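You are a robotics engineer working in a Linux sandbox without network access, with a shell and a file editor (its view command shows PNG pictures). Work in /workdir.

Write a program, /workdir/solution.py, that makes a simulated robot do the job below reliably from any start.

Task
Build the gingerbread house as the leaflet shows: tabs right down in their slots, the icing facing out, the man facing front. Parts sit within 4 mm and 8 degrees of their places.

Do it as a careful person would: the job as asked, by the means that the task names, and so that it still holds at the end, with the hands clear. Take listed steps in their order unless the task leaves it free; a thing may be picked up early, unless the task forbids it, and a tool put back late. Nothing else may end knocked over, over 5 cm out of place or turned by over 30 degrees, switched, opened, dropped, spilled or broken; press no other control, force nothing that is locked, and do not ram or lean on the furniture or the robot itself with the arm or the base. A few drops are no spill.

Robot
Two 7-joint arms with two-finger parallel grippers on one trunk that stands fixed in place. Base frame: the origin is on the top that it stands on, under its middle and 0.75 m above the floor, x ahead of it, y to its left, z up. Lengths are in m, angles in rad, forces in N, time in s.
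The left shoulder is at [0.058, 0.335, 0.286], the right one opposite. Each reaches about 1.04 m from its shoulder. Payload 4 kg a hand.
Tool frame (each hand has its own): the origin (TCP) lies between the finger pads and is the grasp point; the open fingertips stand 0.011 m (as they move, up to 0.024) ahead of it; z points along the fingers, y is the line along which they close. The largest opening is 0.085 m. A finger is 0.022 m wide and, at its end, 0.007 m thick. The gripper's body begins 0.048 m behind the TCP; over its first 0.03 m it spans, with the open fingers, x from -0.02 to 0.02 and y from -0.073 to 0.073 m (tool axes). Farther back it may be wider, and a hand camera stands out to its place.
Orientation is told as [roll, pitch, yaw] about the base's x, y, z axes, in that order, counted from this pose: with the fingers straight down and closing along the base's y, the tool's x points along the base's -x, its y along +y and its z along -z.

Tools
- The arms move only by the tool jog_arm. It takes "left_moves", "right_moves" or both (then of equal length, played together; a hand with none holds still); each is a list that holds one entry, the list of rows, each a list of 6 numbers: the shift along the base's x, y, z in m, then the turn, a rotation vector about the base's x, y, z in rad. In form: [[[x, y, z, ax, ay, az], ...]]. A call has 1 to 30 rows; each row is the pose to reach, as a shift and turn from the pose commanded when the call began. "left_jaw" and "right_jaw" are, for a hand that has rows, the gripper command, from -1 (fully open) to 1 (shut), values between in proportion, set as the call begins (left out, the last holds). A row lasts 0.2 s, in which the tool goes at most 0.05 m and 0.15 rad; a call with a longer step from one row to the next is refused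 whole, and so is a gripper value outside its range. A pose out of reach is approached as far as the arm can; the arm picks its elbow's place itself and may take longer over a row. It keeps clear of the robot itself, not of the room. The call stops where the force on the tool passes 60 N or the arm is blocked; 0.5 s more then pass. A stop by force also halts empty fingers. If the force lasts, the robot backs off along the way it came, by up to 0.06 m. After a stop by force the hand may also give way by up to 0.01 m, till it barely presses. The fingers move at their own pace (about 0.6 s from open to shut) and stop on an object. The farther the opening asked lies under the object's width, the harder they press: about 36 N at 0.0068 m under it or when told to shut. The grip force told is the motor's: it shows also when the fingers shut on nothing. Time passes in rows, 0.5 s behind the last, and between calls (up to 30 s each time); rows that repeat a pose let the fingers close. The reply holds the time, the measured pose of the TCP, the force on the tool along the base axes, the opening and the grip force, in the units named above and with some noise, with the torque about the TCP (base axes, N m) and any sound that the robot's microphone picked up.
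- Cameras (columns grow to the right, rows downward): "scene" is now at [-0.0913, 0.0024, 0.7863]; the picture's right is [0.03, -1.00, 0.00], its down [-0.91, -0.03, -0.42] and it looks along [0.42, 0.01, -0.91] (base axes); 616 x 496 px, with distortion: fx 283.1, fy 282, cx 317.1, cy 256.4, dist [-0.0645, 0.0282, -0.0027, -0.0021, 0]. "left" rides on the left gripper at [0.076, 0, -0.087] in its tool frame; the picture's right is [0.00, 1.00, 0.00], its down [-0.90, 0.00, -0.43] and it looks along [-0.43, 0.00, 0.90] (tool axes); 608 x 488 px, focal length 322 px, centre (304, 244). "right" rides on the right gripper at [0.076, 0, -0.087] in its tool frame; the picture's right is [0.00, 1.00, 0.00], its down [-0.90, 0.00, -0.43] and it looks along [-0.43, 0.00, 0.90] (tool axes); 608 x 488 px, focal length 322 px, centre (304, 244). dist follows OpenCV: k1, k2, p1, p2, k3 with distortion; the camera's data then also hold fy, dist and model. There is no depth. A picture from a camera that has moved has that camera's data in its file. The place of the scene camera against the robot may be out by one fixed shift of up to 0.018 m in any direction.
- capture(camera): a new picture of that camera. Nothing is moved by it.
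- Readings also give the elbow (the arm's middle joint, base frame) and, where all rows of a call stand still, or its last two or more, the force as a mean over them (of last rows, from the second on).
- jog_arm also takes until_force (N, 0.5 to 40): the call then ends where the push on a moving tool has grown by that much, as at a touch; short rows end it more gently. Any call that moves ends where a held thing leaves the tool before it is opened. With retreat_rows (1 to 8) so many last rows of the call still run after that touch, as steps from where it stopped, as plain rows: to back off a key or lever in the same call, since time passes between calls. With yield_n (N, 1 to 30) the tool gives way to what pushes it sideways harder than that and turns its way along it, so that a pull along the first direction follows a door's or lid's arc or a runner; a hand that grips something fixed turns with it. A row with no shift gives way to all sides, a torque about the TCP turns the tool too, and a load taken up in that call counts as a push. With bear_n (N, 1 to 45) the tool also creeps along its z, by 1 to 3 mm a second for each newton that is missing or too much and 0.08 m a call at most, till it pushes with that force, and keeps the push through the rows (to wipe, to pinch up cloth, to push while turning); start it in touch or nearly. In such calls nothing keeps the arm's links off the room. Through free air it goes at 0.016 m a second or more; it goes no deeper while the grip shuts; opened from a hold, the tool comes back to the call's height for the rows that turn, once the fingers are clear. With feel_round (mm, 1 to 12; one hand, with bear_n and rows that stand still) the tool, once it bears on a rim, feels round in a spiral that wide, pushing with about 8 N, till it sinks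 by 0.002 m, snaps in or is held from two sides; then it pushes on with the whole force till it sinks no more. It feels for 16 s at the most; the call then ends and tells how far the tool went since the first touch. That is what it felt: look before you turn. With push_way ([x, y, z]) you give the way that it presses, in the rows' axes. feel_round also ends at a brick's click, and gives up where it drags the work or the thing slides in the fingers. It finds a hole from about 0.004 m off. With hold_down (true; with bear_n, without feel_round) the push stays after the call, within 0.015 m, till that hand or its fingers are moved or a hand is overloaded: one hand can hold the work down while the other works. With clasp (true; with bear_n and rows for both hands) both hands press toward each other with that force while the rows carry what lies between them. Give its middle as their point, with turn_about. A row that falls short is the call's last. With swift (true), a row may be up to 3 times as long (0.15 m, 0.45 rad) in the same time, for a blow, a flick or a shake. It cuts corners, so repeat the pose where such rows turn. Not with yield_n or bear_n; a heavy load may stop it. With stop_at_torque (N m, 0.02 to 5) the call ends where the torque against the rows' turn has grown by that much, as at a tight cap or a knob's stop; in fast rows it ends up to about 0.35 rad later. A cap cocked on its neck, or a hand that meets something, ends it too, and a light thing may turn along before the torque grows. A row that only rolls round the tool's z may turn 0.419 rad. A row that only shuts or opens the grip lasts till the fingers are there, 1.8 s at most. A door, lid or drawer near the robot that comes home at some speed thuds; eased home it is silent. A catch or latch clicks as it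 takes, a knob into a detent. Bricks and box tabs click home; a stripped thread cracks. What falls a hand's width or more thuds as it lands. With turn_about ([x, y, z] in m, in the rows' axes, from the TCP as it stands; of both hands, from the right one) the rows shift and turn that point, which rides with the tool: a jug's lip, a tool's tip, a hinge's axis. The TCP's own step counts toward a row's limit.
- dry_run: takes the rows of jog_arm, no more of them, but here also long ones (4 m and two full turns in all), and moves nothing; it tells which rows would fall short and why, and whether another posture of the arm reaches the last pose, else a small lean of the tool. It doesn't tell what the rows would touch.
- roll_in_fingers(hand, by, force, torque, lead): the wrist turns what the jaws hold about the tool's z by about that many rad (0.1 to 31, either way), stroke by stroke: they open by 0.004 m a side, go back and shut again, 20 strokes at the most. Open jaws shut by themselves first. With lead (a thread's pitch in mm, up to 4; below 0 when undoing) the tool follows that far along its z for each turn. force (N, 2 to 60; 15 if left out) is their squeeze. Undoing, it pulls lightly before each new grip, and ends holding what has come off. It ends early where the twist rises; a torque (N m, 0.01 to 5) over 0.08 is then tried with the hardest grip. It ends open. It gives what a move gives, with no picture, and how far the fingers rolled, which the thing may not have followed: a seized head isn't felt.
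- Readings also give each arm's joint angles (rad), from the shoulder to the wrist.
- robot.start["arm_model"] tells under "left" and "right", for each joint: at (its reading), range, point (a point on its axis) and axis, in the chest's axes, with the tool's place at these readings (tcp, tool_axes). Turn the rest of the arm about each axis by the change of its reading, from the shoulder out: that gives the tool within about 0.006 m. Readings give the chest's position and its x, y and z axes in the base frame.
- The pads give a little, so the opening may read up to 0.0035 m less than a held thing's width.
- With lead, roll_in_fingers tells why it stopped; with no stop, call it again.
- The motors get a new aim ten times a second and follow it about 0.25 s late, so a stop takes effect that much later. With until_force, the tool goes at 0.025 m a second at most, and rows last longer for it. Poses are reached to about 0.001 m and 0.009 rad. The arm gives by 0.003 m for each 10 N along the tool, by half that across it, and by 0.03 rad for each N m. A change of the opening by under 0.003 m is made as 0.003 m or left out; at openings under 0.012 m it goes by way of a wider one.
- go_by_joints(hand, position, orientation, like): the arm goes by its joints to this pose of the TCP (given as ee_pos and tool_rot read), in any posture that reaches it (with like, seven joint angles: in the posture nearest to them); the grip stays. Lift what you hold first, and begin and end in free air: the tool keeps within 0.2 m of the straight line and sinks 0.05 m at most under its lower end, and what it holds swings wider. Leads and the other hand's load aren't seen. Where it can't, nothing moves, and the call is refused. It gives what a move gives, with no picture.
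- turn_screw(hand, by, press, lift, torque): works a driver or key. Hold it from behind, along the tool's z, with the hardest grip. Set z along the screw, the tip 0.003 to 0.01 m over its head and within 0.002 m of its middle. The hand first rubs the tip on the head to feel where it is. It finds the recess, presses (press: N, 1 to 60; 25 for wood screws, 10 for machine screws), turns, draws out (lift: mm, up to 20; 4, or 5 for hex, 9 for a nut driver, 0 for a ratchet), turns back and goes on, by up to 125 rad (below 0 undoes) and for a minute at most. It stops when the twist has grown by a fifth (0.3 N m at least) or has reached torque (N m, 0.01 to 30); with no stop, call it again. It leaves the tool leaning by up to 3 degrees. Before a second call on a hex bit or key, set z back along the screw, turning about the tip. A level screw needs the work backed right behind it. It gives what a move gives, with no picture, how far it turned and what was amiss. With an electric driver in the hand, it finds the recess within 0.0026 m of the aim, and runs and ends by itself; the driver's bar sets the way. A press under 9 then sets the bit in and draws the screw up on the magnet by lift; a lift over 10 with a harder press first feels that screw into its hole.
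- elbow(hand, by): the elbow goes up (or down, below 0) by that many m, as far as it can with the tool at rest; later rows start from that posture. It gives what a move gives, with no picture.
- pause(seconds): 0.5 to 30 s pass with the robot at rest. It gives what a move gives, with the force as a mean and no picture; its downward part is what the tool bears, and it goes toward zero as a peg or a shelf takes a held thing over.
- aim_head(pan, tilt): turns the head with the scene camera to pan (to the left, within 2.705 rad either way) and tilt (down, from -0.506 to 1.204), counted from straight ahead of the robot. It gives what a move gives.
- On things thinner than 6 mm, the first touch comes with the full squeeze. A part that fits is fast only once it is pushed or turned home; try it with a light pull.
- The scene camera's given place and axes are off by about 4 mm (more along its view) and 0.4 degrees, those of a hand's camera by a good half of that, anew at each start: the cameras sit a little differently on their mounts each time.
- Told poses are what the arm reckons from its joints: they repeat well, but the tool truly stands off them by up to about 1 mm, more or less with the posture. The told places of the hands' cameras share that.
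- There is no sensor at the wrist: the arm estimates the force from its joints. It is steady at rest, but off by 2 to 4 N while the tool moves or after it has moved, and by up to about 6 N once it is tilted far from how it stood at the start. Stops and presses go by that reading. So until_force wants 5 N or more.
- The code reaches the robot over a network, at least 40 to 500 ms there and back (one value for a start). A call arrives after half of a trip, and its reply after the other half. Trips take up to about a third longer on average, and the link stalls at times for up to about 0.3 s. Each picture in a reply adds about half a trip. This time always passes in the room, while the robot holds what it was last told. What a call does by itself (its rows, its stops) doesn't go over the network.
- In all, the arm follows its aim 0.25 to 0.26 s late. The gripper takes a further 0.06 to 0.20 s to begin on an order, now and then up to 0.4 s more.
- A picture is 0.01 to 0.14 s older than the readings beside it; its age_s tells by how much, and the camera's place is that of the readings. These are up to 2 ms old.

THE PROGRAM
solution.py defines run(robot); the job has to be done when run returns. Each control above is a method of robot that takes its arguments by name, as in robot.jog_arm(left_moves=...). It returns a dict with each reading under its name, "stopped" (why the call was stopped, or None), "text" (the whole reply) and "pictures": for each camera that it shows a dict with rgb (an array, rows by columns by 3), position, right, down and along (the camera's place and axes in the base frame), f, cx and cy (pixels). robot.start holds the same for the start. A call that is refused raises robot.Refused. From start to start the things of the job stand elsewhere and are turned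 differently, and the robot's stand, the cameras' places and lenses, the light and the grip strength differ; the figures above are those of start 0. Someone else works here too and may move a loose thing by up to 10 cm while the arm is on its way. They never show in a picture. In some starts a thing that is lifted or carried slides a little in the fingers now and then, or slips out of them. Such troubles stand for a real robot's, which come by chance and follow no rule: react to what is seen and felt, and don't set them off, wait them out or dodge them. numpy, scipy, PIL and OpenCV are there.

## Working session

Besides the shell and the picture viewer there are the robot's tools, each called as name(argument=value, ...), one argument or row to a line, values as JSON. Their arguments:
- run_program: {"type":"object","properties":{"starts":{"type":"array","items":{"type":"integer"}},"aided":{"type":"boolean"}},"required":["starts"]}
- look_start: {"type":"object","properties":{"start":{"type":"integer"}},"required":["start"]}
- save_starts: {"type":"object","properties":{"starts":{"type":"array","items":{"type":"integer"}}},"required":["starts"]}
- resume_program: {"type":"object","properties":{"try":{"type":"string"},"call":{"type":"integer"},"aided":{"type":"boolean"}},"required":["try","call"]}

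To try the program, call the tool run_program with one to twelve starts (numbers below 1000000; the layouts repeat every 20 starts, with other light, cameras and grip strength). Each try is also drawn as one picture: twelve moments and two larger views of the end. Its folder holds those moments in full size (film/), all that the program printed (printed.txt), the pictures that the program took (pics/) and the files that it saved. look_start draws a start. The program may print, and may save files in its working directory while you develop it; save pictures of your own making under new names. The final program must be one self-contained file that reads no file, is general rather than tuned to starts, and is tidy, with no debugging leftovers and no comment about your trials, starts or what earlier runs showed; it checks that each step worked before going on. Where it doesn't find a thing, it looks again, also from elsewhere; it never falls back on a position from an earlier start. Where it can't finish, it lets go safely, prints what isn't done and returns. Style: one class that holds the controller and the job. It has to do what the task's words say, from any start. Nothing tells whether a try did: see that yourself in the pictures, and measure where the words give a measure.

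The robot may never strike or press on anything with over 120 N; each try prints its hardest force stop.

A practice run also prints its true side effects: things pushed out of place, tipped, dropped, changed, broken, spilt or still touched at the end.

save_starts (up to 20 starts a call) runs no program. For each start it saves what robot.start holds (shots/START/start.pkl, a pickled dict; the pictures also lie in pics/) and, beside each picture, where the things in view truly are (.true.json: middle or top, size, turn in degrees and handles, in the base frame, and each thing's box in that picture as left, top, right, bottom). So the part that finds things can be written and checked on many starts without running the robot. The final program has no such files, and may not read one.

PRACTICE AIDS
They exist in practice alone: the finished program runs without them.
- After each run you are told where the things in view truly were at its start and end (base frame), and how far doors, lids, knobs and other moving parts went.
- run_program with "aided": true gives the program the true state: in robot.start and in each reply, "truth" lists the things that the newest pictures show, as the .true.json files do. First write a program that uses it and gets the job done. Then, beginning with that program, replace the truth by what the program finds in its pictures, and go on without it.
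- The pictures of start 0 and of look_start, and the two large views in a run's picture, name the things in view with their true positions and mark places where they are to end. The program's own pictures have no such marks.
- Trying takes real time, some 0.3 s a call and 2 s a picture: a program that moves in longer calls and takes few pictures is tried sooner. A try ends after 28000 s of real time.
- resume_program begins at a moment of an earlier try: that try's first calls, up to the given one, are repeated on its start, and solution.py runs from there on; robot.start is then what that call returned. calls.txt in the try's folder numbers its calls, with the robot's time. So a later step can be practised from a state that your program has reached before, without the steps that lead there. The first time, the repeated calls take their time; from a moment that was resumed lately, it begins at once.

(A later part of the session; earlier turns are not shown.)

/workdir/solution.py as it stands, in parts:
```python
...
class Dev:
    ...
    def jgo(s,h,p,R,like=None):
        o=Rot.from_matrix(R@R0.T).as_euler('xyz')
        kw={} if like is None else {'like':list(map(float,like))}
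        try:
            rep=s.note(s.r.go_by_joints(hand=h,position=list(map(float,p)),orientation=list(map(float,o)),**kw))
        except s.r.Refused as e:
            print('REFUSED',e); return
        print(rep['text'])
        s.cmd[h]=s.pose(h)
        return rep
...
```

View /workdir/m0.png

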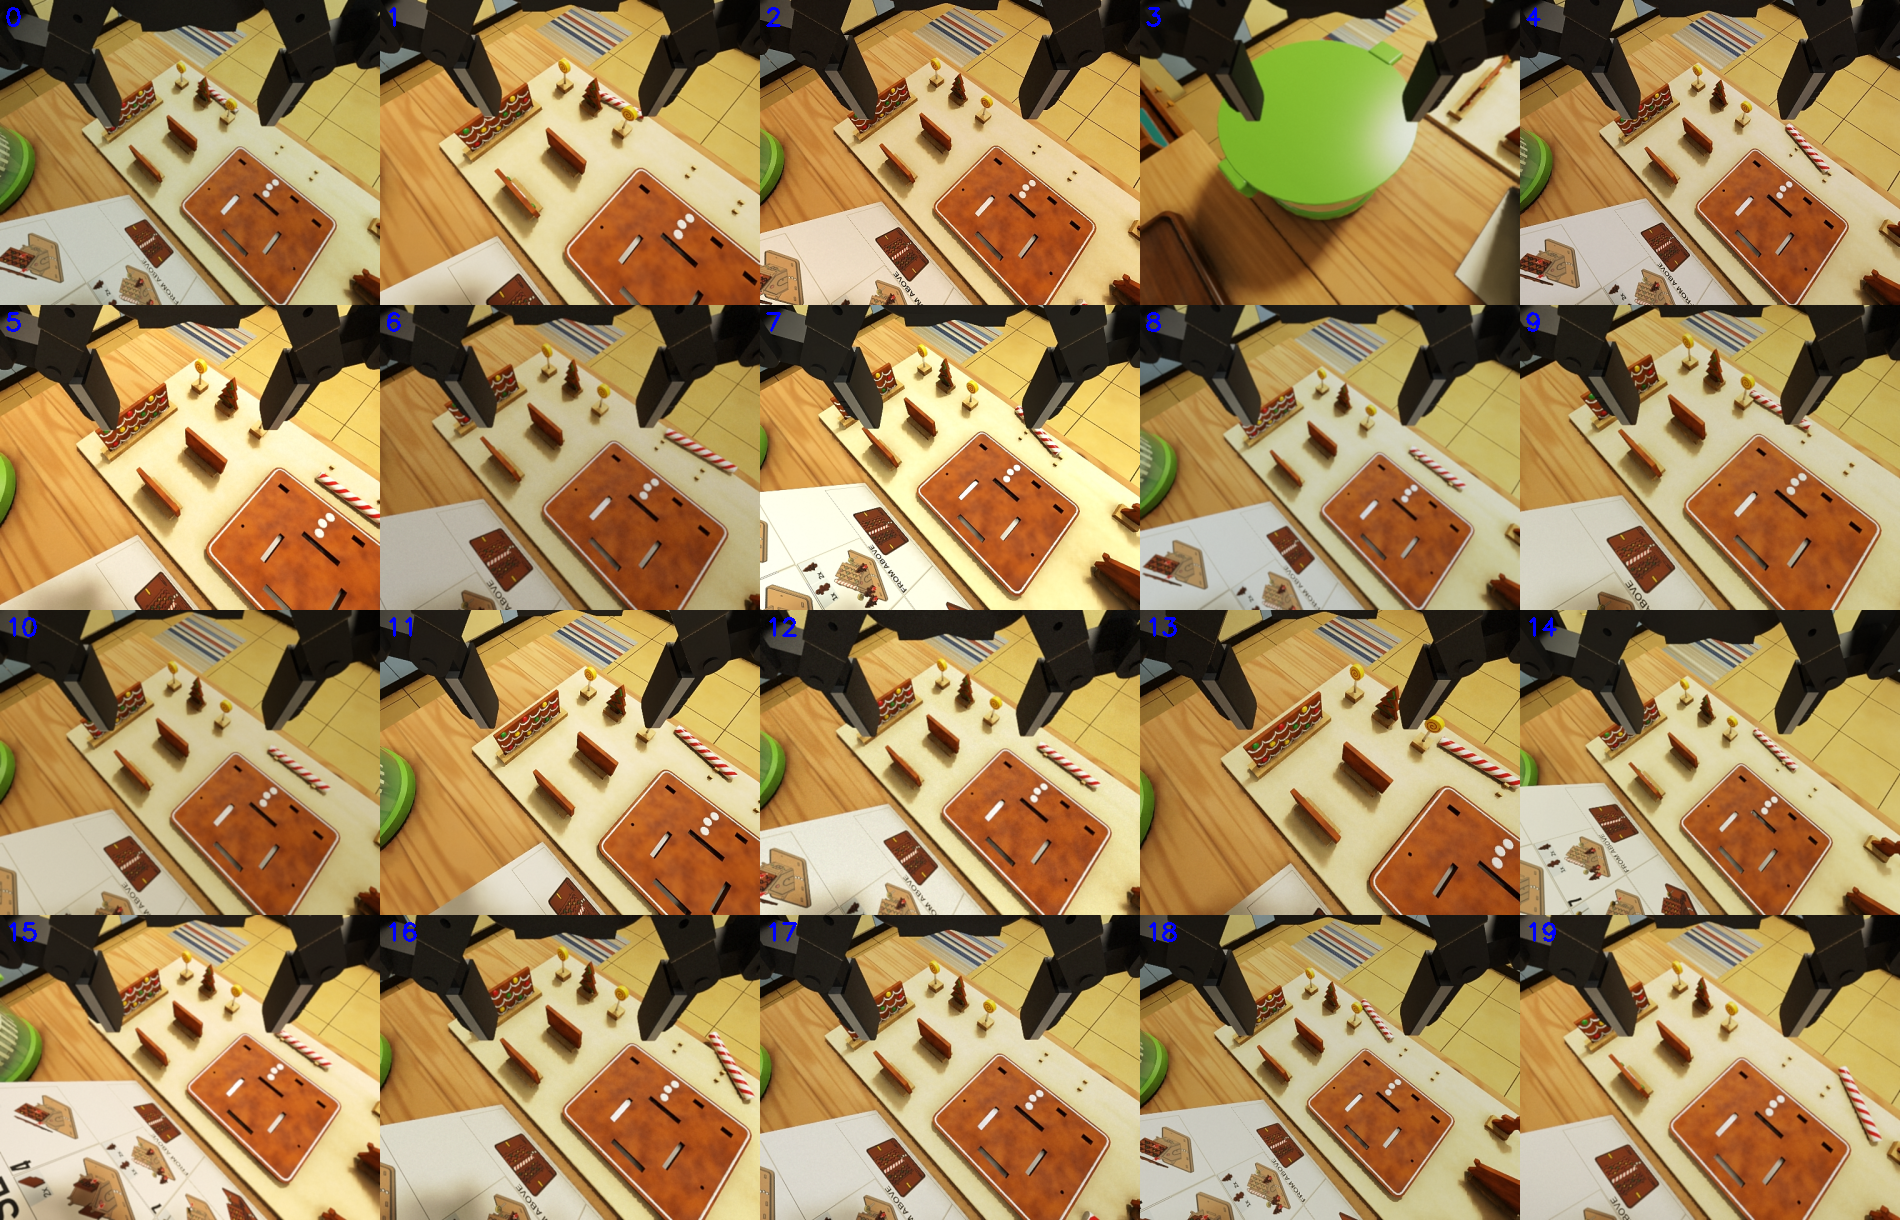

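View /workdir/m1.png

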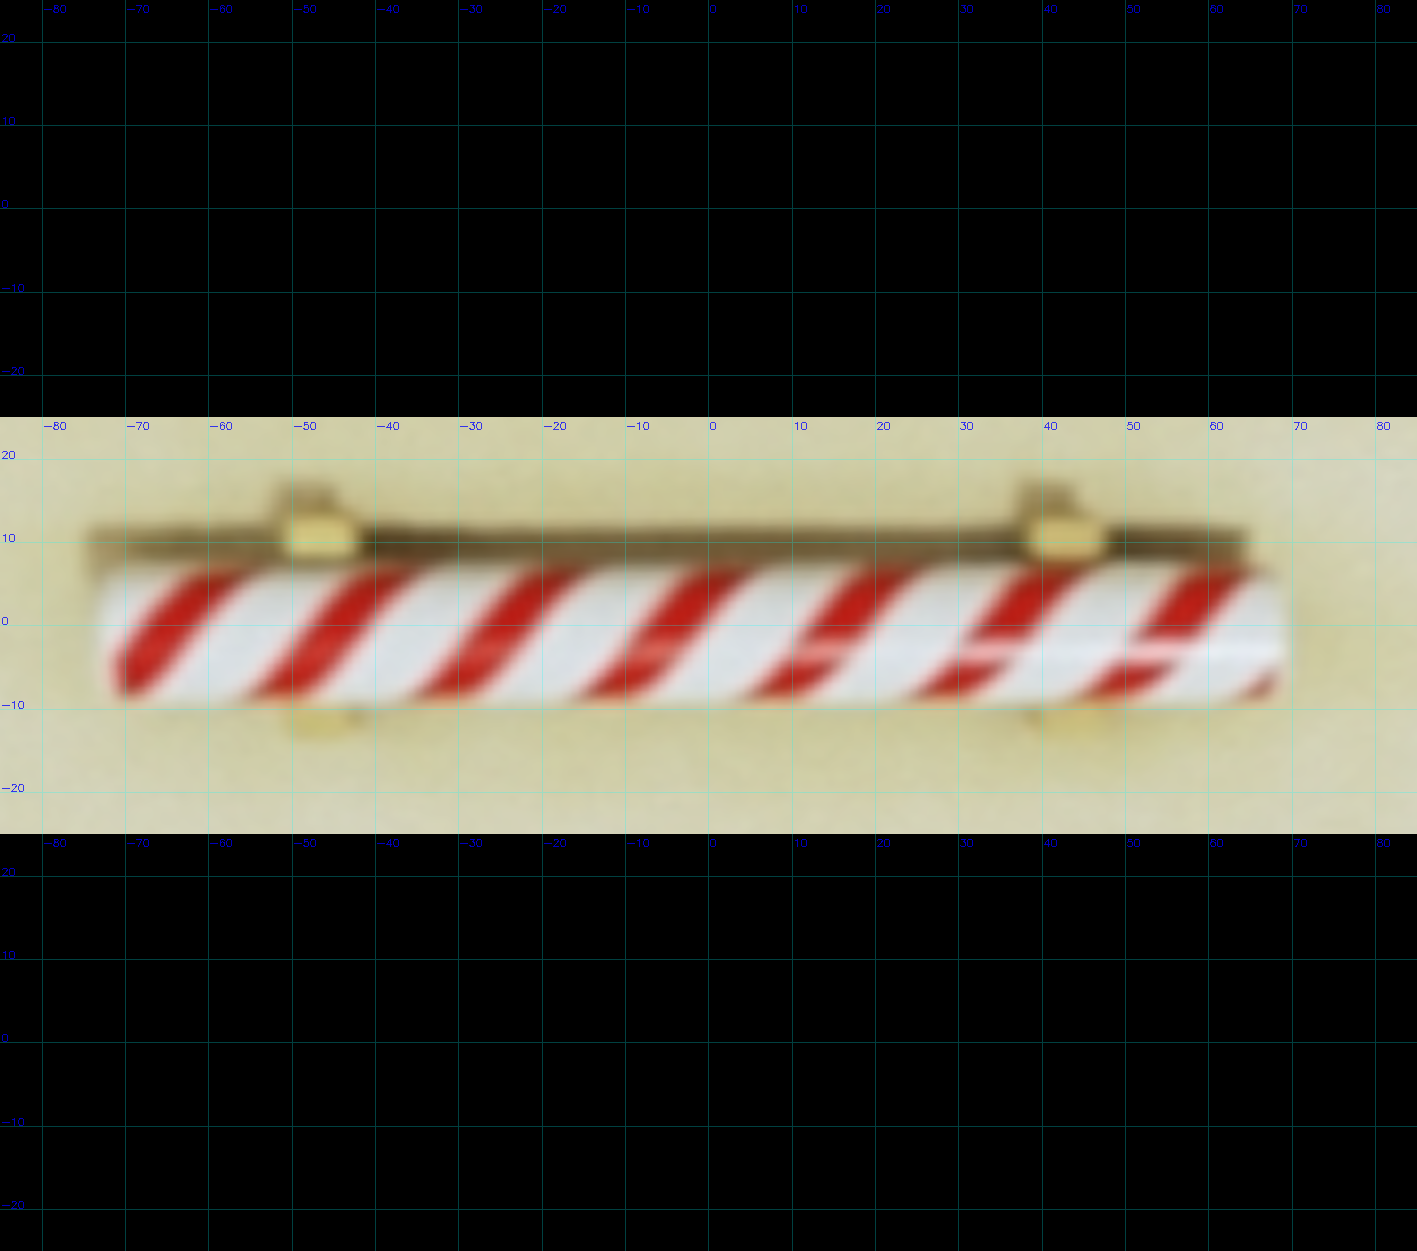

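```bash
mkdir -p /workdir/src; cd /workdir
cat > src/a_vision.py <<'EOF'
"""Builds the gingerbread house: the left arm sets the parts, the right hand's camera watches.

Every part is known by its outline and its icing. It is found by matching that drawing against
colour maps of the pictures, and then measured by fitting the drawing's edges to them.
"""
from itertools import product
from types import SimpleNamespace as Record

import cv2
import numpy as np
from scipy.spatial.transform import Rotation

MM = 1e-3
DEG = np.pi / 180
X, Y, Z = np.eye(3)
GINGER, PALE, GREEN, YELLOW, RED = range(5)


# ---------------------------------------------------------------- poses (4 x 4 matrices)

def pose(shift=(0, 0, 0), turn=(0, 0, 0)):
    out = np.eye(4)
    out[:3, :3] = Rotation.from_rotvec(turn).as_matrix()
    out[:3, 3] = shift
    return out


def turned(axis, degrees):
    return pose(turn=axis * degrees * DEG)


def inverse(frame):
    return np.linalg.inv(frame)


def apply(frame, points):
    return np.asarray(points) @ frame[:3, :3].T + frame[:3, 3]


def rotvec(frame):
    return Rotation.from_matrix(frame[:3, :3]).as_rotvec()


def unit(vectors):
    return vectors / np.maximum(np.linalg.norm(vectors, axis=-1, keepdims=True), 1e-12)


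def lattice(shifts, turns):
    """All poses made of one of the shifts and one of the turns."""
    out = np.tile(np.array(turns), (len(shifts), 1, 1, 1))
    out[:, :, :3, 3] += np.asarray(shifts)[:, None]
    return out.reshape(-1, 4, 4)


def grid(*axes):
    return np.stack(np.meshgrid(*axes, indexing="ij"), -1).reshape(-1, len(axes))


def span(reach, step):
    return np.arange(-round(reach / step), round(reach / step) + 1) * step


# ---------------------------------------------------------------- drawings of the parts
# A part's frame: x to the right and z up as seen from its iced side, which faces -y.
# The origin is the middle of its lower end. Drawings are in mm.

def arc(x, z, radius, first=0, last=360, pieces=16):
    angles = np.linspace(first, last, pieces + 1) * DEG
    return [(x + radius * np.cos(a), z + radius * np.sin(a)) for a in angles]


def oblong(x, z, width, height):
    corners = [(-1, -1), (1, -1), (1, 1), (-1, 1), (-1, -1)]
    return [(x + a * width / 2, z + b * height / 2) for a, b in corners]


def mirrored(half):
    return list(half) + [(-x, z) for x, z in reversed(half) if x] + [half[0]]


def trace(line, y, step):
    """Points along a line of the drawing, clear of its corners, with tangents and normals."""
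    points, tangents = [], []
    line = np.array([(x, y, z) for x, z in line], float)
    for a, b in zip(line, line[1:]):
        length = np.linalg.norm(b - a)
        inner = max(length - 2, 0)
        count = int(inner / step) + 1
        places = (length - inner) / 2 + inner * (np.arange(count) + 0.5) / count
        points.append(a + np.outer(places / length, b - a))
        tangents.append(np.tile((b - a) / length, (count, 1)))
    tangents = np.vstack(tangents)
    return np.vstack(points) * MM, tangents, np.cross(tangents, -Y)


def table(*columns):
    count = len(columns[0])
    return np.hstack([np.broadcast_to(c, (count, 3 if np.ndim(c) else 1)) for c in columns])


def mark(points, tangents, face, ink, radius=0.0):
    """Edge rows: point, tangent (ink to its left), shown face, hidden face, slant, radius, ink."""
    return table(points, tangents, face, -face, 0.25 if face.any() else -1, radius * MM, ink)


def rim(points, tangents, one, other, ink):
    """Edge rows of a ridge between two faces; it is an outline where just one of them shows."""
    side = np.sign((np.cross(tangents, one) * other).sum(-1, keepdims=True))
    return np.vstack([table(points, tangents * side, one, other, 0, 0, ink),
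                      table(points, -tangents * side, other, one, 0, 0, ink)])


def distance_map(outline):
    """Signed distance to an outline, on a half millimetre grid that starts at the given corner."""
    corner = np.min(outline, 0) - 40
    size = ((np.max(outline, 0) + 40 - corner) * 2).astype(int)
    inside = np.zeros(size[::-1], np.uint8)
    cv2.fillPoly(inside, [np.round((outline - corner) * 32).astype(np.int32)], 1, shift=4)
    distance = cv2.distanceTransform(1 - inside, cv2.DIST_L2, 5)
    distance -= cv2.distanceTransform(inside, cv2.DIST_L2, 5)
    return corner * MM, distance * MM / 2


def plate(outline, icing=(), sweets=(), slots=(), thickness=8.0, ink=GINGER, piping=PALE, step=2.0):
    """A flat part. Its probes are rows of: a point on an ink, one beside it, the face, the ink."""
    half, outline = thickness / 2, np.array(outline, float)
    edges, probes = [], []
    for side in (-1, 1):
        points, tangents, normals = trace(outline, side * half, step)
        edges.append(rim(points, tangents, side * Y, normals, ink))
    sides = np.cross(unit(np.insert(np.diff(outline, axis=0), 1, 0, axis=1)), -Y)
    for (x, z), before, after in zip(outline, np.roll(sides, 1, 0), sides):
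        if np.cross(before, after)[1] < -0.3:
            edges.append(rim(np.array([(x, y, z) for y in (-2, 0, 2)]) * MM, Y, before, after, ink))
    points, _, normals = trace(outline, 0, 3 * step)
    probes.append(table(points - 2 * MM * normals, points + 6 * MM * normals, 0 * Y, ink))
    for line in icing:
        points, tangents, _ = trace(line, -half - 0.3, 1.5 * step)
        edges += [mark(points, side * tangents, -Y, piping, 1.4) for side in (-1, 1)]
        points, _, normals = trace(line, -half - 0.5, 4 * step)
        probes += [table(points, points + side * 5 * MM * normals, -Y, piping) for side in (-1, 1)]
    for x, z, radius, proud, colour in sweets:
        points, tangents, normals = trace(arc(x, z, radius, pieces=12), -half - proud / 2, step)
        edges.append(mark(points, tangents, -Y, colour))
        points, normals = points[::2], normals[::2] * MM
        probes.append(table(points - 0.7 * radius * normals, points + 4 * normals, -Y, colour))
    for line in slots:
        edges.append(mark(*trace(line[::-1], -half, step / 2)[:2], -Y, ink))
    corner, distance = distance_map(outline)
    low, high = (np.insert(f(outline, 0), 1, y) * MM for f, y in ((np.min, -half), (np.max, half)))
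    return Record(edges=np.vstack(edges), probes=np.vstack(probes), ink=ink, corner=corner,
                  distance=distance, low=low, high=high, middle=(low + high) / 2)


def lollipop():
    shape = plate(arc(0, 59.8, 14, pieces=20), thickness=10, ink=YELLOW)
    points, tangents, normals = trace([(0, 1), (0, 45)], 0, 1.0)
    rod = [mark(points, side * tangents, 0 * Y, PALE, 2.3) for side in (-1, 1)]
    beside = [table(points, points + side * 6 * MM * normals, 0 * Y, PALE)[::8] for side in (-1, 1)]
    shape.edges, shape.probes = np.vstack([shape.edges] + rod), np.vstack([shape.probes] + beside)
    outline = [(2.3, 0)] + arc(0, 59.8, 14, -80, 260) + [(-2.3, 0)]
    shape.corner, shape.distance = distance_map(np.array(outline))
    shape.low[2] = 0
    return shape


def candy_stick():
    shape = plate(oblong(0, 8, 140, 16), thickness=16, ink=RED)
    points, tangents, _ = trace([(-70, 8), (70, 8)], 0, 1.0)
    edges = [mark(points, side * tangents, 0 * Y, RED, 8) for side in (-1, 1)]
    around = np.array([(0, y, z) for y, z in arc(0, 0, 1, pieces=48)[1:]])
    for side in (-1, 1):
        ring = (around * 8 + (side * 69.7, 0, 8)) * MM
        edges.append(table(ring, side * np.cross(around, X), around, 0 * Y, 0.3, 0, RED))
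    core = grid(np.linspace(-68, 68, 35), (-3, 3), (11,))
    ends = grid((-69, -66, -63, -60, 60, 63, 66, 69), (-4, 0, 4), (11,))
    probes = [table(core * MM, core * (1, 5, 1) * MM, 0 * Y, RED),
              table(ends * MM, (ends + np.sign(ends) * (13, 0, 0)) * MM, 0 * Y, RED)]
    shape.edges, shape.probes = np.vstack(edges), np.vstack(probes)
    return shape


def kit():
    gable = mirrored([(29.6, 0), (29.6, 9.6), (54.5, 9.6), (54.5, 39.5), (73.3, 55), (68.5, 60.5),
                      (61.7, 54.7), (13, 112.7), (13, 126.5), (8.7, 126.5), (8.7, 115)])
    trim = [(48, 13), (48, 61.5), (0, 110), (-48, 61.5), (-48, 13)]
    doorway = [(16, 12)] + arc(0, 39, 16, 0, 180, 8) + [(-16, 12)]
    scallops = [arc(x, z, 12, 180, 360, 5) for x in range(-60, 61, 24) for z in (24.5, 46.5, 68.5)]
    tiles = [(-60, 67.5, GREEN), (-12, 67.5, RED), (36, 67.5, YELLOW),
             (-36, 45.5, YELLOW), (12, 45.5, GREEN), (60, 45.5, RED),
             (-60, 23.5, RED), (-12, 23.5, YELLOW), (36, 23.5, GREEN)]
    slots = [oblong(0, v, 60.8, 8.8) for v in (-28, 72)]
    slots += [oblong(u, 22, 8.8, 50.8) for u in (-51, 51)]
    slots += [oblong(u, v, 18.8, 8.8) for u, v in ((-92, -68), (92, -68), (-36, -78))]
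    slots += [arc(u, 30, 2.7, pieces=8) for u in (-103.5, 103.5)]
    border = [[(-105, v), (105, v)] for v in (-95, 95)] + [[(u, -80), (u, 80)] for u in (-120, 120)]
    return {
        "ground": plate(mirrored([(115, -100), (125, -90), (125, 90), (115, 100)]), border,
                        [(u, v, 7, 2, PALE) for u, v in ((12, -46), (16, -63), (12, -80))],
                        slots, thickness=12, step=4.0),
        "door gable": plate(gable, [trim, doorway], [(0, 78.5, 7.3, 3, RED)]),
        "window gable": plate(gable, [trim, arc(0, 53.5, 18.7), [(-17, 53.5), (17, 53.5)],
                                      [(0, 36.5), (0, 70.5)]]),
        "roof": plate(oblong(0, 38, 149.4, 75.4), scallops,
                      [(x, z, 5, 2, colour) for x, z, colour in tiles], step=3.0),
        "wall": plate(mirrored([(24.6, 0), (24.6, 9.6), (44.8, 9.6), (44.8, 61.2)]),
                      [oblong(0, 34.3, 30, 26), [(-14, 34.3), (14, 34.3)], [(0, 22), (0, 46)]],
                      [(x, 34.3, 5.2, 3, GREEN) for x in (-31, 31)]),
        "fir": plate(mirrored([(8.7, 0), (8.7, 9.6), (11.3, 9.6), (11.3, 17.5), (25.3, 17.5),
                               (13, 39.5), (19.5, 39.5), (7.5, 59.5), (12.5, 59.5), (0, 83)]),
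                     [[(-19, 20), (19, 20), (-10, 32), (12, 41), (-6, 51.5), (5.5, 62), (0, 72)]],
                     piping=GREEN, step=1.5),
        "man": plate(mirrored([(8.7, 0), (8.7, 9.6), (17.3, 9.6), (17.3, 17), (11.3, 33),
                               (11.3, 40), (21.7, 40), (21.7, 49)] + arc(0, 63.5, 12, -60, 75, 5)),
                     [arc(0, 63.5, 6, 210, 330, 3)],
                     [(0, z, 2.8, 2, RED) for z in (33, 43)], step=1.5),
        "lollipop": lollipop(),
        "candy stick": candy_stick(),
    }


def distance_to(shape, points):
    """How far points, given in a part's frame, lie outside it (below 0: inside)."""
    cell = ((points[..., ::2] - shape.corner) * 2 / MM).round().astype(int)
    rows, columns = shape.distance.shape
    flat = shape.distance[cell[..., 1].clip(0, rows - 1), cell[..., 0].clip(0, columns - 1)]
    deep = np.abs(points[..., 1]) - shape.high[1]
    return np.where((flat > 0) & (deep > 0), np.hypot(flat, deep), np.maximum(flat, deep))


# ---------------------------------------------------------------- the hand

DOWN = np.diag([-1.0, 1.0, -1.0, 1.0])
MOUNT = pose((0.0757, 0, -0.0874)) @ turned(Y, -25.47) @ turned(Z, 90)


def hand_boxes(opening):
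    """Points of boxes that cover a hand, in its tool frame: first the fingers', last the wrist's."""
    gap = opening / 2 / MM
    tip = 24.5 - 13.5 * (gap / 42.5) ** 2
    finger = [(11, gap, gap + 7, tip - 38, tip), (11, gap, gap + 14, tip - 40, tip - 5),
              (15, gap, gap + 31, tip - 54, tip - 38), (20, gap * 0.6, 55 + gap / 2, -55, tip - 50)]
    boxes = [((-x, x), (side * y0, side * y1), (z0, z1))
             for x, y0, y1, z0, z1 in finger for side in (-1, 1)]
    boxes += [((-20, 20), (-72, 72), (-85, -48)), ((-40, 40), (-43, 43), (-200, -70)),
              ((-58, -38), (-18, 18), (-125, -78)), ((40, 102), (-20, 20), (-125, -72)),
              ((40, 90), (-48, 48), (-175, -148)), ((-48, 48), (-48, 48), (-340, -200))]
    return [grid(*[np.linspace(a, b, 2 + int(abs(b - a) / 9)) for a, b in box]) * MM
            for box in boxes]


# ---------------------------------------------------------------- pictures

def ramp(values, none, full):
    return np.clip((values - none) / (full - none), 0, 1)


def ink_maps(rgb):
    """How much each pixel looks like each of the kit's colours."""
    r, g, b = cv2.GaussianBlur(rgb.astype(np.float32), (0, 0), 0.6).transpose(2, 0, 1) + 3
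    green, blue = g / r, b / r
    red = ramp(green, 0.62, 0.45) * ramp(green - blue, 0.14, 0.07) * ramp(r, 50, 80)
    return np.stack([ramp(green, 0.66, 0.53) * ramp(r, 20, 35) * (1 - red),
                     ramp(blue, 0.42, 0.65) * ramp(np.minimum(r, g), 60, 95),
                     ramp(green, 1.0, 1.35) * ramp(g, 30, 45),
                     ramp(blue, 0.36, 0.22) * ramp(green, 0.58, 0.68) * ramp(r, 60, 90),
                     red])


def make_view(picture, hand=None, tools=None, openings=None, mount=np.eye(4)):
    """A picture made ready for measuring, with the hands in it masked out."""
    rgb, f = picture["rgb"], picture["f"]
    lens = np.array([[f, 0, picture["cx"] - 0.5], [0, f, picture["cy"] - 0.5], [0, 0, 1]])
    if "dist" in picture:
        true_lens = lens.copy()
        true_lens[1, 1] = picture.get("fy", f)
        rgb = cv2.undistort(rgb, true_lens, np.array(picture["dist"]), None, lens)
    if hand:
        camera = tools[hand] @ mount @ MOUNT
    else:
        camera = pose(picture["position"])
        camera[:3, :3] = np.array([picture[axis] for axis in ("right", "down", "along")]).T
    clear = np.zeros(rgb.shape[:2], np.uint8)
    clear[3:-3, 3:-3] = 1
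    for owner, tool in (tools or {}).items():
        for box in hand_boxes(openings[owner])[:9 if owner == hand else None]:
            points = apply(inverse(camera) @ tool, box)
            points = points[points[:, 2] > 0.01]
            if len(points):
                hull = cv2.convexHull(project(lens, points).astype(np.int32))
                cv2.fillConvexPoly(clear, hull, 0)
    return Record(hand=hand, tool=tools[hand] if hand else None, camera=camera, lens=lens,
                  light=(rgb.astype(np.float32) / 255) ** 2.2, inks=ink_maps(rgb),
                  clear=cv2.erode(clear, np.ones((5, 5))).astype(bool))


def project(lens, points):
    return points[..., :2] / np.maximum(points[..., 2:], 1e-3) * lens[0, 0] + lens[:2, 2]


def cells(view, pixels):
    rows, columns = view.clear.shape
    pixels = (pixels + 0.5).astype(np.int32)
    return pixels[..., 1].clip(0, rows - 1), pixels[..., 0].clip(0, columns - 1)


def seen_at(view, poses, points):
    """The pixels of a part's points for each of many poses."""
    frames = (inverse(view.camera) @ poses)[:, :3].astype(np.float32)
    placed = frames @ np.c_[points, np.ones(len(points))].T.astype(np.float32)
    return cells(view, project(view.lens.astype(np.float32), placed.transpose(0, 2, 1)))


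def likeness(views, shape, poses, slant=0.3):
    """For each pose, from 0 to 1: how well the part's drawing matches the pictures' colours."""
    on, beside, faces, inks = np.split(shape.probes, [3, 6, 9], axis=1)
    inks = inks[:, 0].astype(int)
    total, count = np.zeros(len(poses)), np.zeros(len(poses))
    for view, first in product(views, range(0, len(poses), 2000)):
        some = poses[first:first + 2000]
        sight = view.camera[:3, 3] - some[:, :3] @ np.r_[shape.middle, 1]
        sight = unit(np.einsum("ni,nij->nj", sight, some[:, :3, :3]))
        inner, outer = seen_at(view, some, on), seen_at(view, some, beside)
        used = view.clear[inner] & view.clear[outer] & (np.abs(sight[:, 1:2]) >= slant)
        shown = sight @ faces.T >= 0
        contrast = view.inks[(inks, *inner)] - view.inks[(inks, *outer)]
        total[first:first + 2000] += (contrast * used * shown).sum(1)
        count[first:first + 2000] += (used * np.where(shown, 1, 0.3)).sum(1)
    return total / (count + 0.3 * len(inks))


def promising(views, shape, poses, share):
    """The poses at which the part's body would mostly lie on its own colour."""
    own = shape.probes[shape.probes[:, 9] == shape.ink, :3]
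    body = own[np.linspace(0, len(own) - 1, 8).astype(int)] * 0.6 + shape.middle * 0.4
    total, count = np.zeros(len(poses)), np.zeros(len(poses))
    for view in views:
        where = seen_at(view, poses, body)
        total += (cv2.dilate(view.inks[shape.ink], np.ones((5, 5)))[where] * view.clear[where]).sum(1)
        count += view.clear[where].sum(1)
    return poses[total > share * np.maximum(count, 6)]


def blocked(eye, points, thing, margin):
    """Whether the sight lines from the eye to the points pass through a thing."""
    shape, into = thing.shape, inverse(thing.pose)
    points = apply(into, points)
    rays = unit(apply(into, eye) - points) + 1e-9
    ends = np.stack([shape.low - margin - points, shape.high + margin - points]) / rays
    near, far = np.maximum(ends.min(0).max(1), 2 * MM), ends.max(0).min(1)
    out = far > near
    steps = near[out, None] + (far - near)[out, None] * np.linspace(0.02, 0.98, 16)
    marched = points[out, None] + steps[..., None] * rays[out, None]
    out[out] = (distance_to(shape, marched) < margin + 0.2 * MM).any(1)
    return out


def visible_edges(view, thing, things):
    edges, eye = thing.shape.edges, view.camera[:3, 3]
    sight = unit(apply(inverse(thing.pose), eye) - edges[:, :3])
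    edges = edges[((sight * edges[:, 6:9]).sum(1) > edges[:, 12])
                  & ((sight * edges[:, 9:12]).sum(1) <= 0)]
    points = apply(thing.pose, edges[:, :3])
    keep = view.clear[cells(view, project(view.lens, apply(inverse(view.camera), points)))]
    keep &= (edges[:, 12] != 0) | ~blocked(eye, points, thing, -0.8 * MM)
    for other in things:
        if other is not thing and other.pose is not None:
            keep &= ~blocked(eye, points, other, 1.5 * MM)
    return edges[keep]


def measure_edges(view, frame, edges, reach):
    """Looks across each edge for its colour step: offsets (pixels), weights, points, normals."""
    points = apply(frame, edges[:, :3])
    outward = unit(np.cross(points, edges[:, 3:6] @ frame[:3, :3].T))
    points = points + edges[:, 13:14] * outward
    normals = unit(outward[:, :2])
    offsets = span(reach + 2, 0.5)
    line = project(view.lens, points)[:, None] + offsets[:, None] * normals[:, None]
    aside = (normals[:, ::-1] * (1, -1))[:, None]
    left, middle, right = (cv2.remap(view.light, (line + k * aside).astype(np.float32), None,
                                     cv2.INTER_LINEAR) for k in (-1, 0, 1))
    profile = (left + middle + right) / 3
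    step = np.linalg.norm(profile[:, 2:] - profile[:, :-2], axis=-1)
    before, peak, after = step[:, 1:-5], step[:, 3:-3], step[:, 5:-1]
    askew = np.linalg.norm(left - right, axis=-1)[:, 4:-4] / 2
    level = np.linalg.norm(profile[:, 4:-4], axis=-1) + 0.02
    ink = view.inks[(edges[:, 14:].astype(int), *cells(view, line))]
    inside, outside = np.maximum(ink[:, :-8], ink[:, 2:-6]), np.minimum(ink[:, 8:], ink[:, 6:-2])
    trust = ramp((peak - 1.5 * askew) / level, 0.06, 0.3) * inside * (1 - 0.6 * outside)
    trust *= (peak >= step[:, 2:-4]) & (peak > step[:, 4:-2])
    merit = trust * np.sqrt(peak) * np.exp(-0.5 * (offsets[4:-4] / reach) ** 2)
    best = np.arange(len(edges)), merit.argmax(1)
    bend = np.minimum(before - 2 * peak + after, -1e-6)[best]
    found = offsets[4:-4][best[1]] + np.clip((before - after)[best] / (2 * bend), -1, 1)
    return found, trust[best], points, normals


def motion_rows(pulls, points, frame):
    """How edge offsets change as the points shift and turn with a frame given in camera axes."""
    pulls = pulls @ frame[:3, :3]
    return np.c_[pulls, np.cross(apply(inverse(frame), points), pulls)]


def fit(views, things, loose, anchors=(), mounts=None, wobble=(0.5 * MM, 1e-3), reach=6):
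    """Moves the loose things, and the cameras a little, till their edges lie on the pictures'.

    loose lists (thing, frame, spread): how far it may shift along and turn about that frame's axes.
    Anchors stay put and steady the cameras; all things may hide each other. With mounts, the way
    the cameras sit on the hands is corrected too. Each loose thing gets its match: the share of
    its visible edges that were found, and their number.
    """
    hands = sorted(mounts or ())
    spreads = [spread for _, _, spread in loose] + [np.repeat(wobble, 3)] * len(views)
    spreads = np.ravel(spreads + [np.repeat((3 * MM, 6e-3), 3)] * len(hands))
    state = np.zeros((len(spreads) // 6, 6))
    starts = [inverse(frame) @ thing.pose for thing, frame, _ in loose]
    seats = [inverse(view.tool) @ view.camera for view in views]
    measured = [thing for thing, _, _ in loose] + list(anchors)
    reaches = [reach, reach, reach * 0.7, reach * 0.5, 2.5, 2, 2, 2]
    for round_, width in enumerate(reaches):
        if round_ in (0, 3):
            edges = [[visible_edges(view, thing, things) for thing in measured] for view in views]
        normal, pull = np.diag(spreads ** -2.0), -state.ravel() / spreads ** 2
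        tally = np.zeros((len(measured), 2))
        for (v, view), (t, thing) in product(enumerate(views), enumerate(measured)):
            if len(edges[v][t]) == 0:
                continue
            into = inverse(view.camera)
            found, trust, points, normals = measure_edges(view, into @ thing.pose, edges[v][t], width)
            depth = points[:, 2:]
            pulls = np.c_[normals, -(normals * points[:, :2]).sum(1, keepdims=True) / depth]
            pulls *= view.lens[0, 0] / depth
            rows = np.zeros((len(found), *state.shape))
            rows[:, len(loose) + v] = -motion_rows(pulls, points, inverse(seats[v]))
            if hands:
                rows[:, len(loose) + len(views) + hands.index(view.hand)] = rows[:, len(loose) + v]
            if t < len(loose):
                rows[:, t] = motion_rows(pulls, points, into @ loose[t][1])
            rows = rows.reshape(len(found), -1)
            weight = trust / (1 + (found / (0.35 * width)) ** 2) ** 2
            normal += rows.T @ (weight[:, None] * rows)
            pull += rows.T @ (weight * found)
            tally[t] += ((trust > 0.15) & (np.abs(found) < 1)).sum(), len(found)
        state += np.linalg.solve(normal, pull).reshape(-1, 6)
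        moves = [pose(x[:3], x[3:]) for x in state]
        for (thing, frame, _), move, start, (hits, count) in zip(loose, moves, starts, tally):
            thing.pose, thing.match, thing.edges = frame @ move @ start, hits / max(count, 1), hits
        mended = dict(zip(hands, moves[len(loose) + len(views):]))
        for view, move, seat in zip(views, moves[len(loose):], seats):
            view.camera = view.tool @ move @ mended.get(view.hand, np.eye(4)) @ seat
    for hand in hands:
        mounts[hand] = mended[hand] @ mounts[hand]
EOF
cat > dev/tv.py <<'EOF'
import sys,pickle,time; sys.path.insert(0,'/workdir/src')
from a_vision import *
np.set_printoptions(precision=2,suppress=True,linewidth=200)
KIT=kit()
G0=turned(Z,45)@pose((0.325,-0.25,0))
FLAT=turned(X,-90)
def load(run): return pickle.load(open(f'/workdir/runs/{run}/log.pkl','rb'))
def toolof(st,h):
    T=np.eye(4);T[:3,:3]=Rotation.from_euler('xyz',st[h+'_tool_rot']).as_matrix();T[:3,3]=st[h+'_ee_pos'];return T@DOWN
def mk(l,mounts=None):
    st=l['state'];H=('left','right');h=l['cam'] if l['cam']!='scene' else None
    v=make_view(l['pic'],h,{k:toolof(st,k) for k in H},{k:st[k+'_gripper_width'] for k in H},mounts[h] if mounts and h else np.eye(4))
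    v.rgb=l['pic']['rgb']; return v
def thing(name,p): return Record(name=name,shape=KIT[name],pose=p)
def ground(): return thing('ground',G0@pose((0,0,.0184))@FLAT)
def at(u,v,z=.0124,yaw=0): return G0@pose((u,v,z))@turned(Z,yaw)
def nominal(): return [thing(n,at(u,v,.0124,y)) for n,u,v,y in [('door gable',-.24,-.035,0),('window gable',-.24,.09,0),('wall',.23,-.015,0),('wall',.23,.09,0),('fir',-.28,-.15,0),('fir',.28,-.14,0),('man',-.195,-.15,0),('roof',-.38,.025,90),('roof',.365,.025,-90),('lollipop',.195,-.14,0),('lollipop',.36,-.14,0)]]
def six(T): return np.r_[T[:3,3]*1000,rotvec(T)/DEG]
def overlay(v,things,show=None,sc=2,crop=None):
    im=cv2.resize(v.rgb[:,:,::-1],None,fx=sc,fy=sc,interpolation=cv2.INTER_CUBIC)
    m=cv2.resize((~v.clear).astype(np.uint8),None,fx=sc,fy=sc,interpolation=cv2.INTER_NEAREST)>0
    im[m]=(im[m]*0.7+np.array([70,0,0])).astype(np.uint8); pts=[]
    for t in show or things:
        if t.pose is None: continue
        e=visible_edges(v,t,things)
        if not len(e): continue
        f,tr,P,n=measure_edges(v,inverse(v.camera)@t.pose,e,2)
        uv=project(v.lens,P); pts.append(uv)
        for p,a,b in zip(uv,f,tr):
            c=(0,255,0) if b>.15 and abs(a)<.5 else (0,255,255) if b>.15 and abs(a)<1 else (255,0,255) if b>.15 else (255,255,0)
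            cv2.circle(im,tuple(np.round(((p+.5)*sc-.5)*16).astype(int)),16 if sc<4 else 22,c,-1,cv2.LINE_AA,4)
    if crop and pts:
        p=np.vstack(pts);lo=np.maximum(p.min(0)-crop,0)*sc;hi=(p.max(0)+crop)*sc
        im=im[int(lo[1]):int(hi[1]),int(lo[0]):int(hi[0])]
    return im[::-1,::-1].copy()
def tile(ims,out,W=1900):
    rows=[[]];w=0
    for i in ims:
        if w+i.shape[1]>W and rows[-1]: rows.append([]);w=0
        rows[-1].append(i);w+=i.shape[1]
    R=[]
    for r in rows:
        H=max(i.shape[0] for i in r); R.append(np.hstack([np.pad(i,((0,H-i.shape[0]),(0,2),(0,0))) for i in r]))
    Wm=max(r.shape[1] for r in R)
    cv2.imwrite(out,np.vstack([np.pad(r,((0,2),(0,Wm-r.shape[1]),(0,0))) for r in R]))
EOF
cat > dev/t1.py <<'EOF'
from tv import *
print({k:(len(s.edges),len(s.probes)) for k,s in KIT.items()})
L=load('008_start8'); mounts={'right':np.eye(4)}
t=time.time(); V=[mk(l) for l in L[:5]]; print(time.time()-t)
g=ground(); N=nominal()
t=time.time(); fit(V,[g]+N,[(g,g.pose,[1e-5]*6)],mounts=mounts,reach=8); print(time.time()-t,g.match,g.edges,six(mounts['right']))
ims=[];th=[]
for i,name in zip(range(5,17,2),['wall','fir','lollipop','man','roof','door gable']):
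    if name=='fir': continue
    zg=float(L[i]['tag'].split()[2]); 
    for j in (i,i+1):
        v=mk(L[j],mounts); tl=toolof(L[j]['state'],'left')
        if j==i:
            p=pose(tl[:3,3]-[0,0,zg-.0124])@turned(Z,45); grip=inverse(tl)@p
        T=thing(name,tl@grip); p0=T.pose
        t=time.time(); fit([v],[T,g],[(T,tl,[3e-3,1e-3,3e-3,.01,.05,.01])],wobble=(1e-5,1e-5))
        print(name,round(time.time()-t,2),six(inverse(p0)@T.pose),round(T.match,2),T.edges)
        ims.append(overlay(v,[T],sc=4,crop=12))
tile(ims,'/workdir/m0.png')
tile([overlay(V[k],[g]+N,sc=1.5) for k in (0,1,2,3)],'/workdir/m1.png')
EOF
cd dev; python3 t1.py
```

```text
{'ground': (1566, 192), 'door gable': (1248, 183), 'window gable': (1276, 197), 'roof': (1092, 286), 'wall': (754, 111), 'fir': (834, 110), 'man': (734, 73), 'lollipop': (366, 32), 'candy stick': (374, 94)}
0.10172486305236816
0.1353461742401123 0.9174358974358975 3578.0 [ 0.73  1.38  0.63 -0.04 -0.06 -0.1 ]
wall 0.01 [ 0.33  0.58 -0.34 -0.14  0.08  0.1 ] 0.8 212.0
wall 0.0 [ 1.13 -0.14 -0.91  0.08 -0.02  0.14] 0.89 49.0
lollipop 0.01 [ 0.27 -0.08 -0.43 -0.02 -0.73  0.  ] 0.76 80.0
lollipop 0.01 [-0.25 -0.41  0.46 -0.22  0.26 -0.01] 0.66 67.0
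man 0.01 [ 0.   -0.99 -0.06 -0.38 -0.    0.04] 0.79 130.0
man 0.01 [ 1.41  0.83 -1.2  -0.76 -0.25 -0.2 ] 0.84 94.0
roof 0.02 [-0.47  2.7  -1.13  0.42  0.03 -0.48] 0.75 444.0
roof 0.0 [-1.93 -0.88 -0.1  -0.46  1.02 -0.08] 0.49 23.0
door gable 0.01 [ 0.12 -0.72  0.17 -0.36 -0.18 -0.09] 0.86 364.0
door gable 0.01 [ 2.2  -0.73 -0.13 -0.46 -0.97 -0.1 ] 0.98 122.0
```

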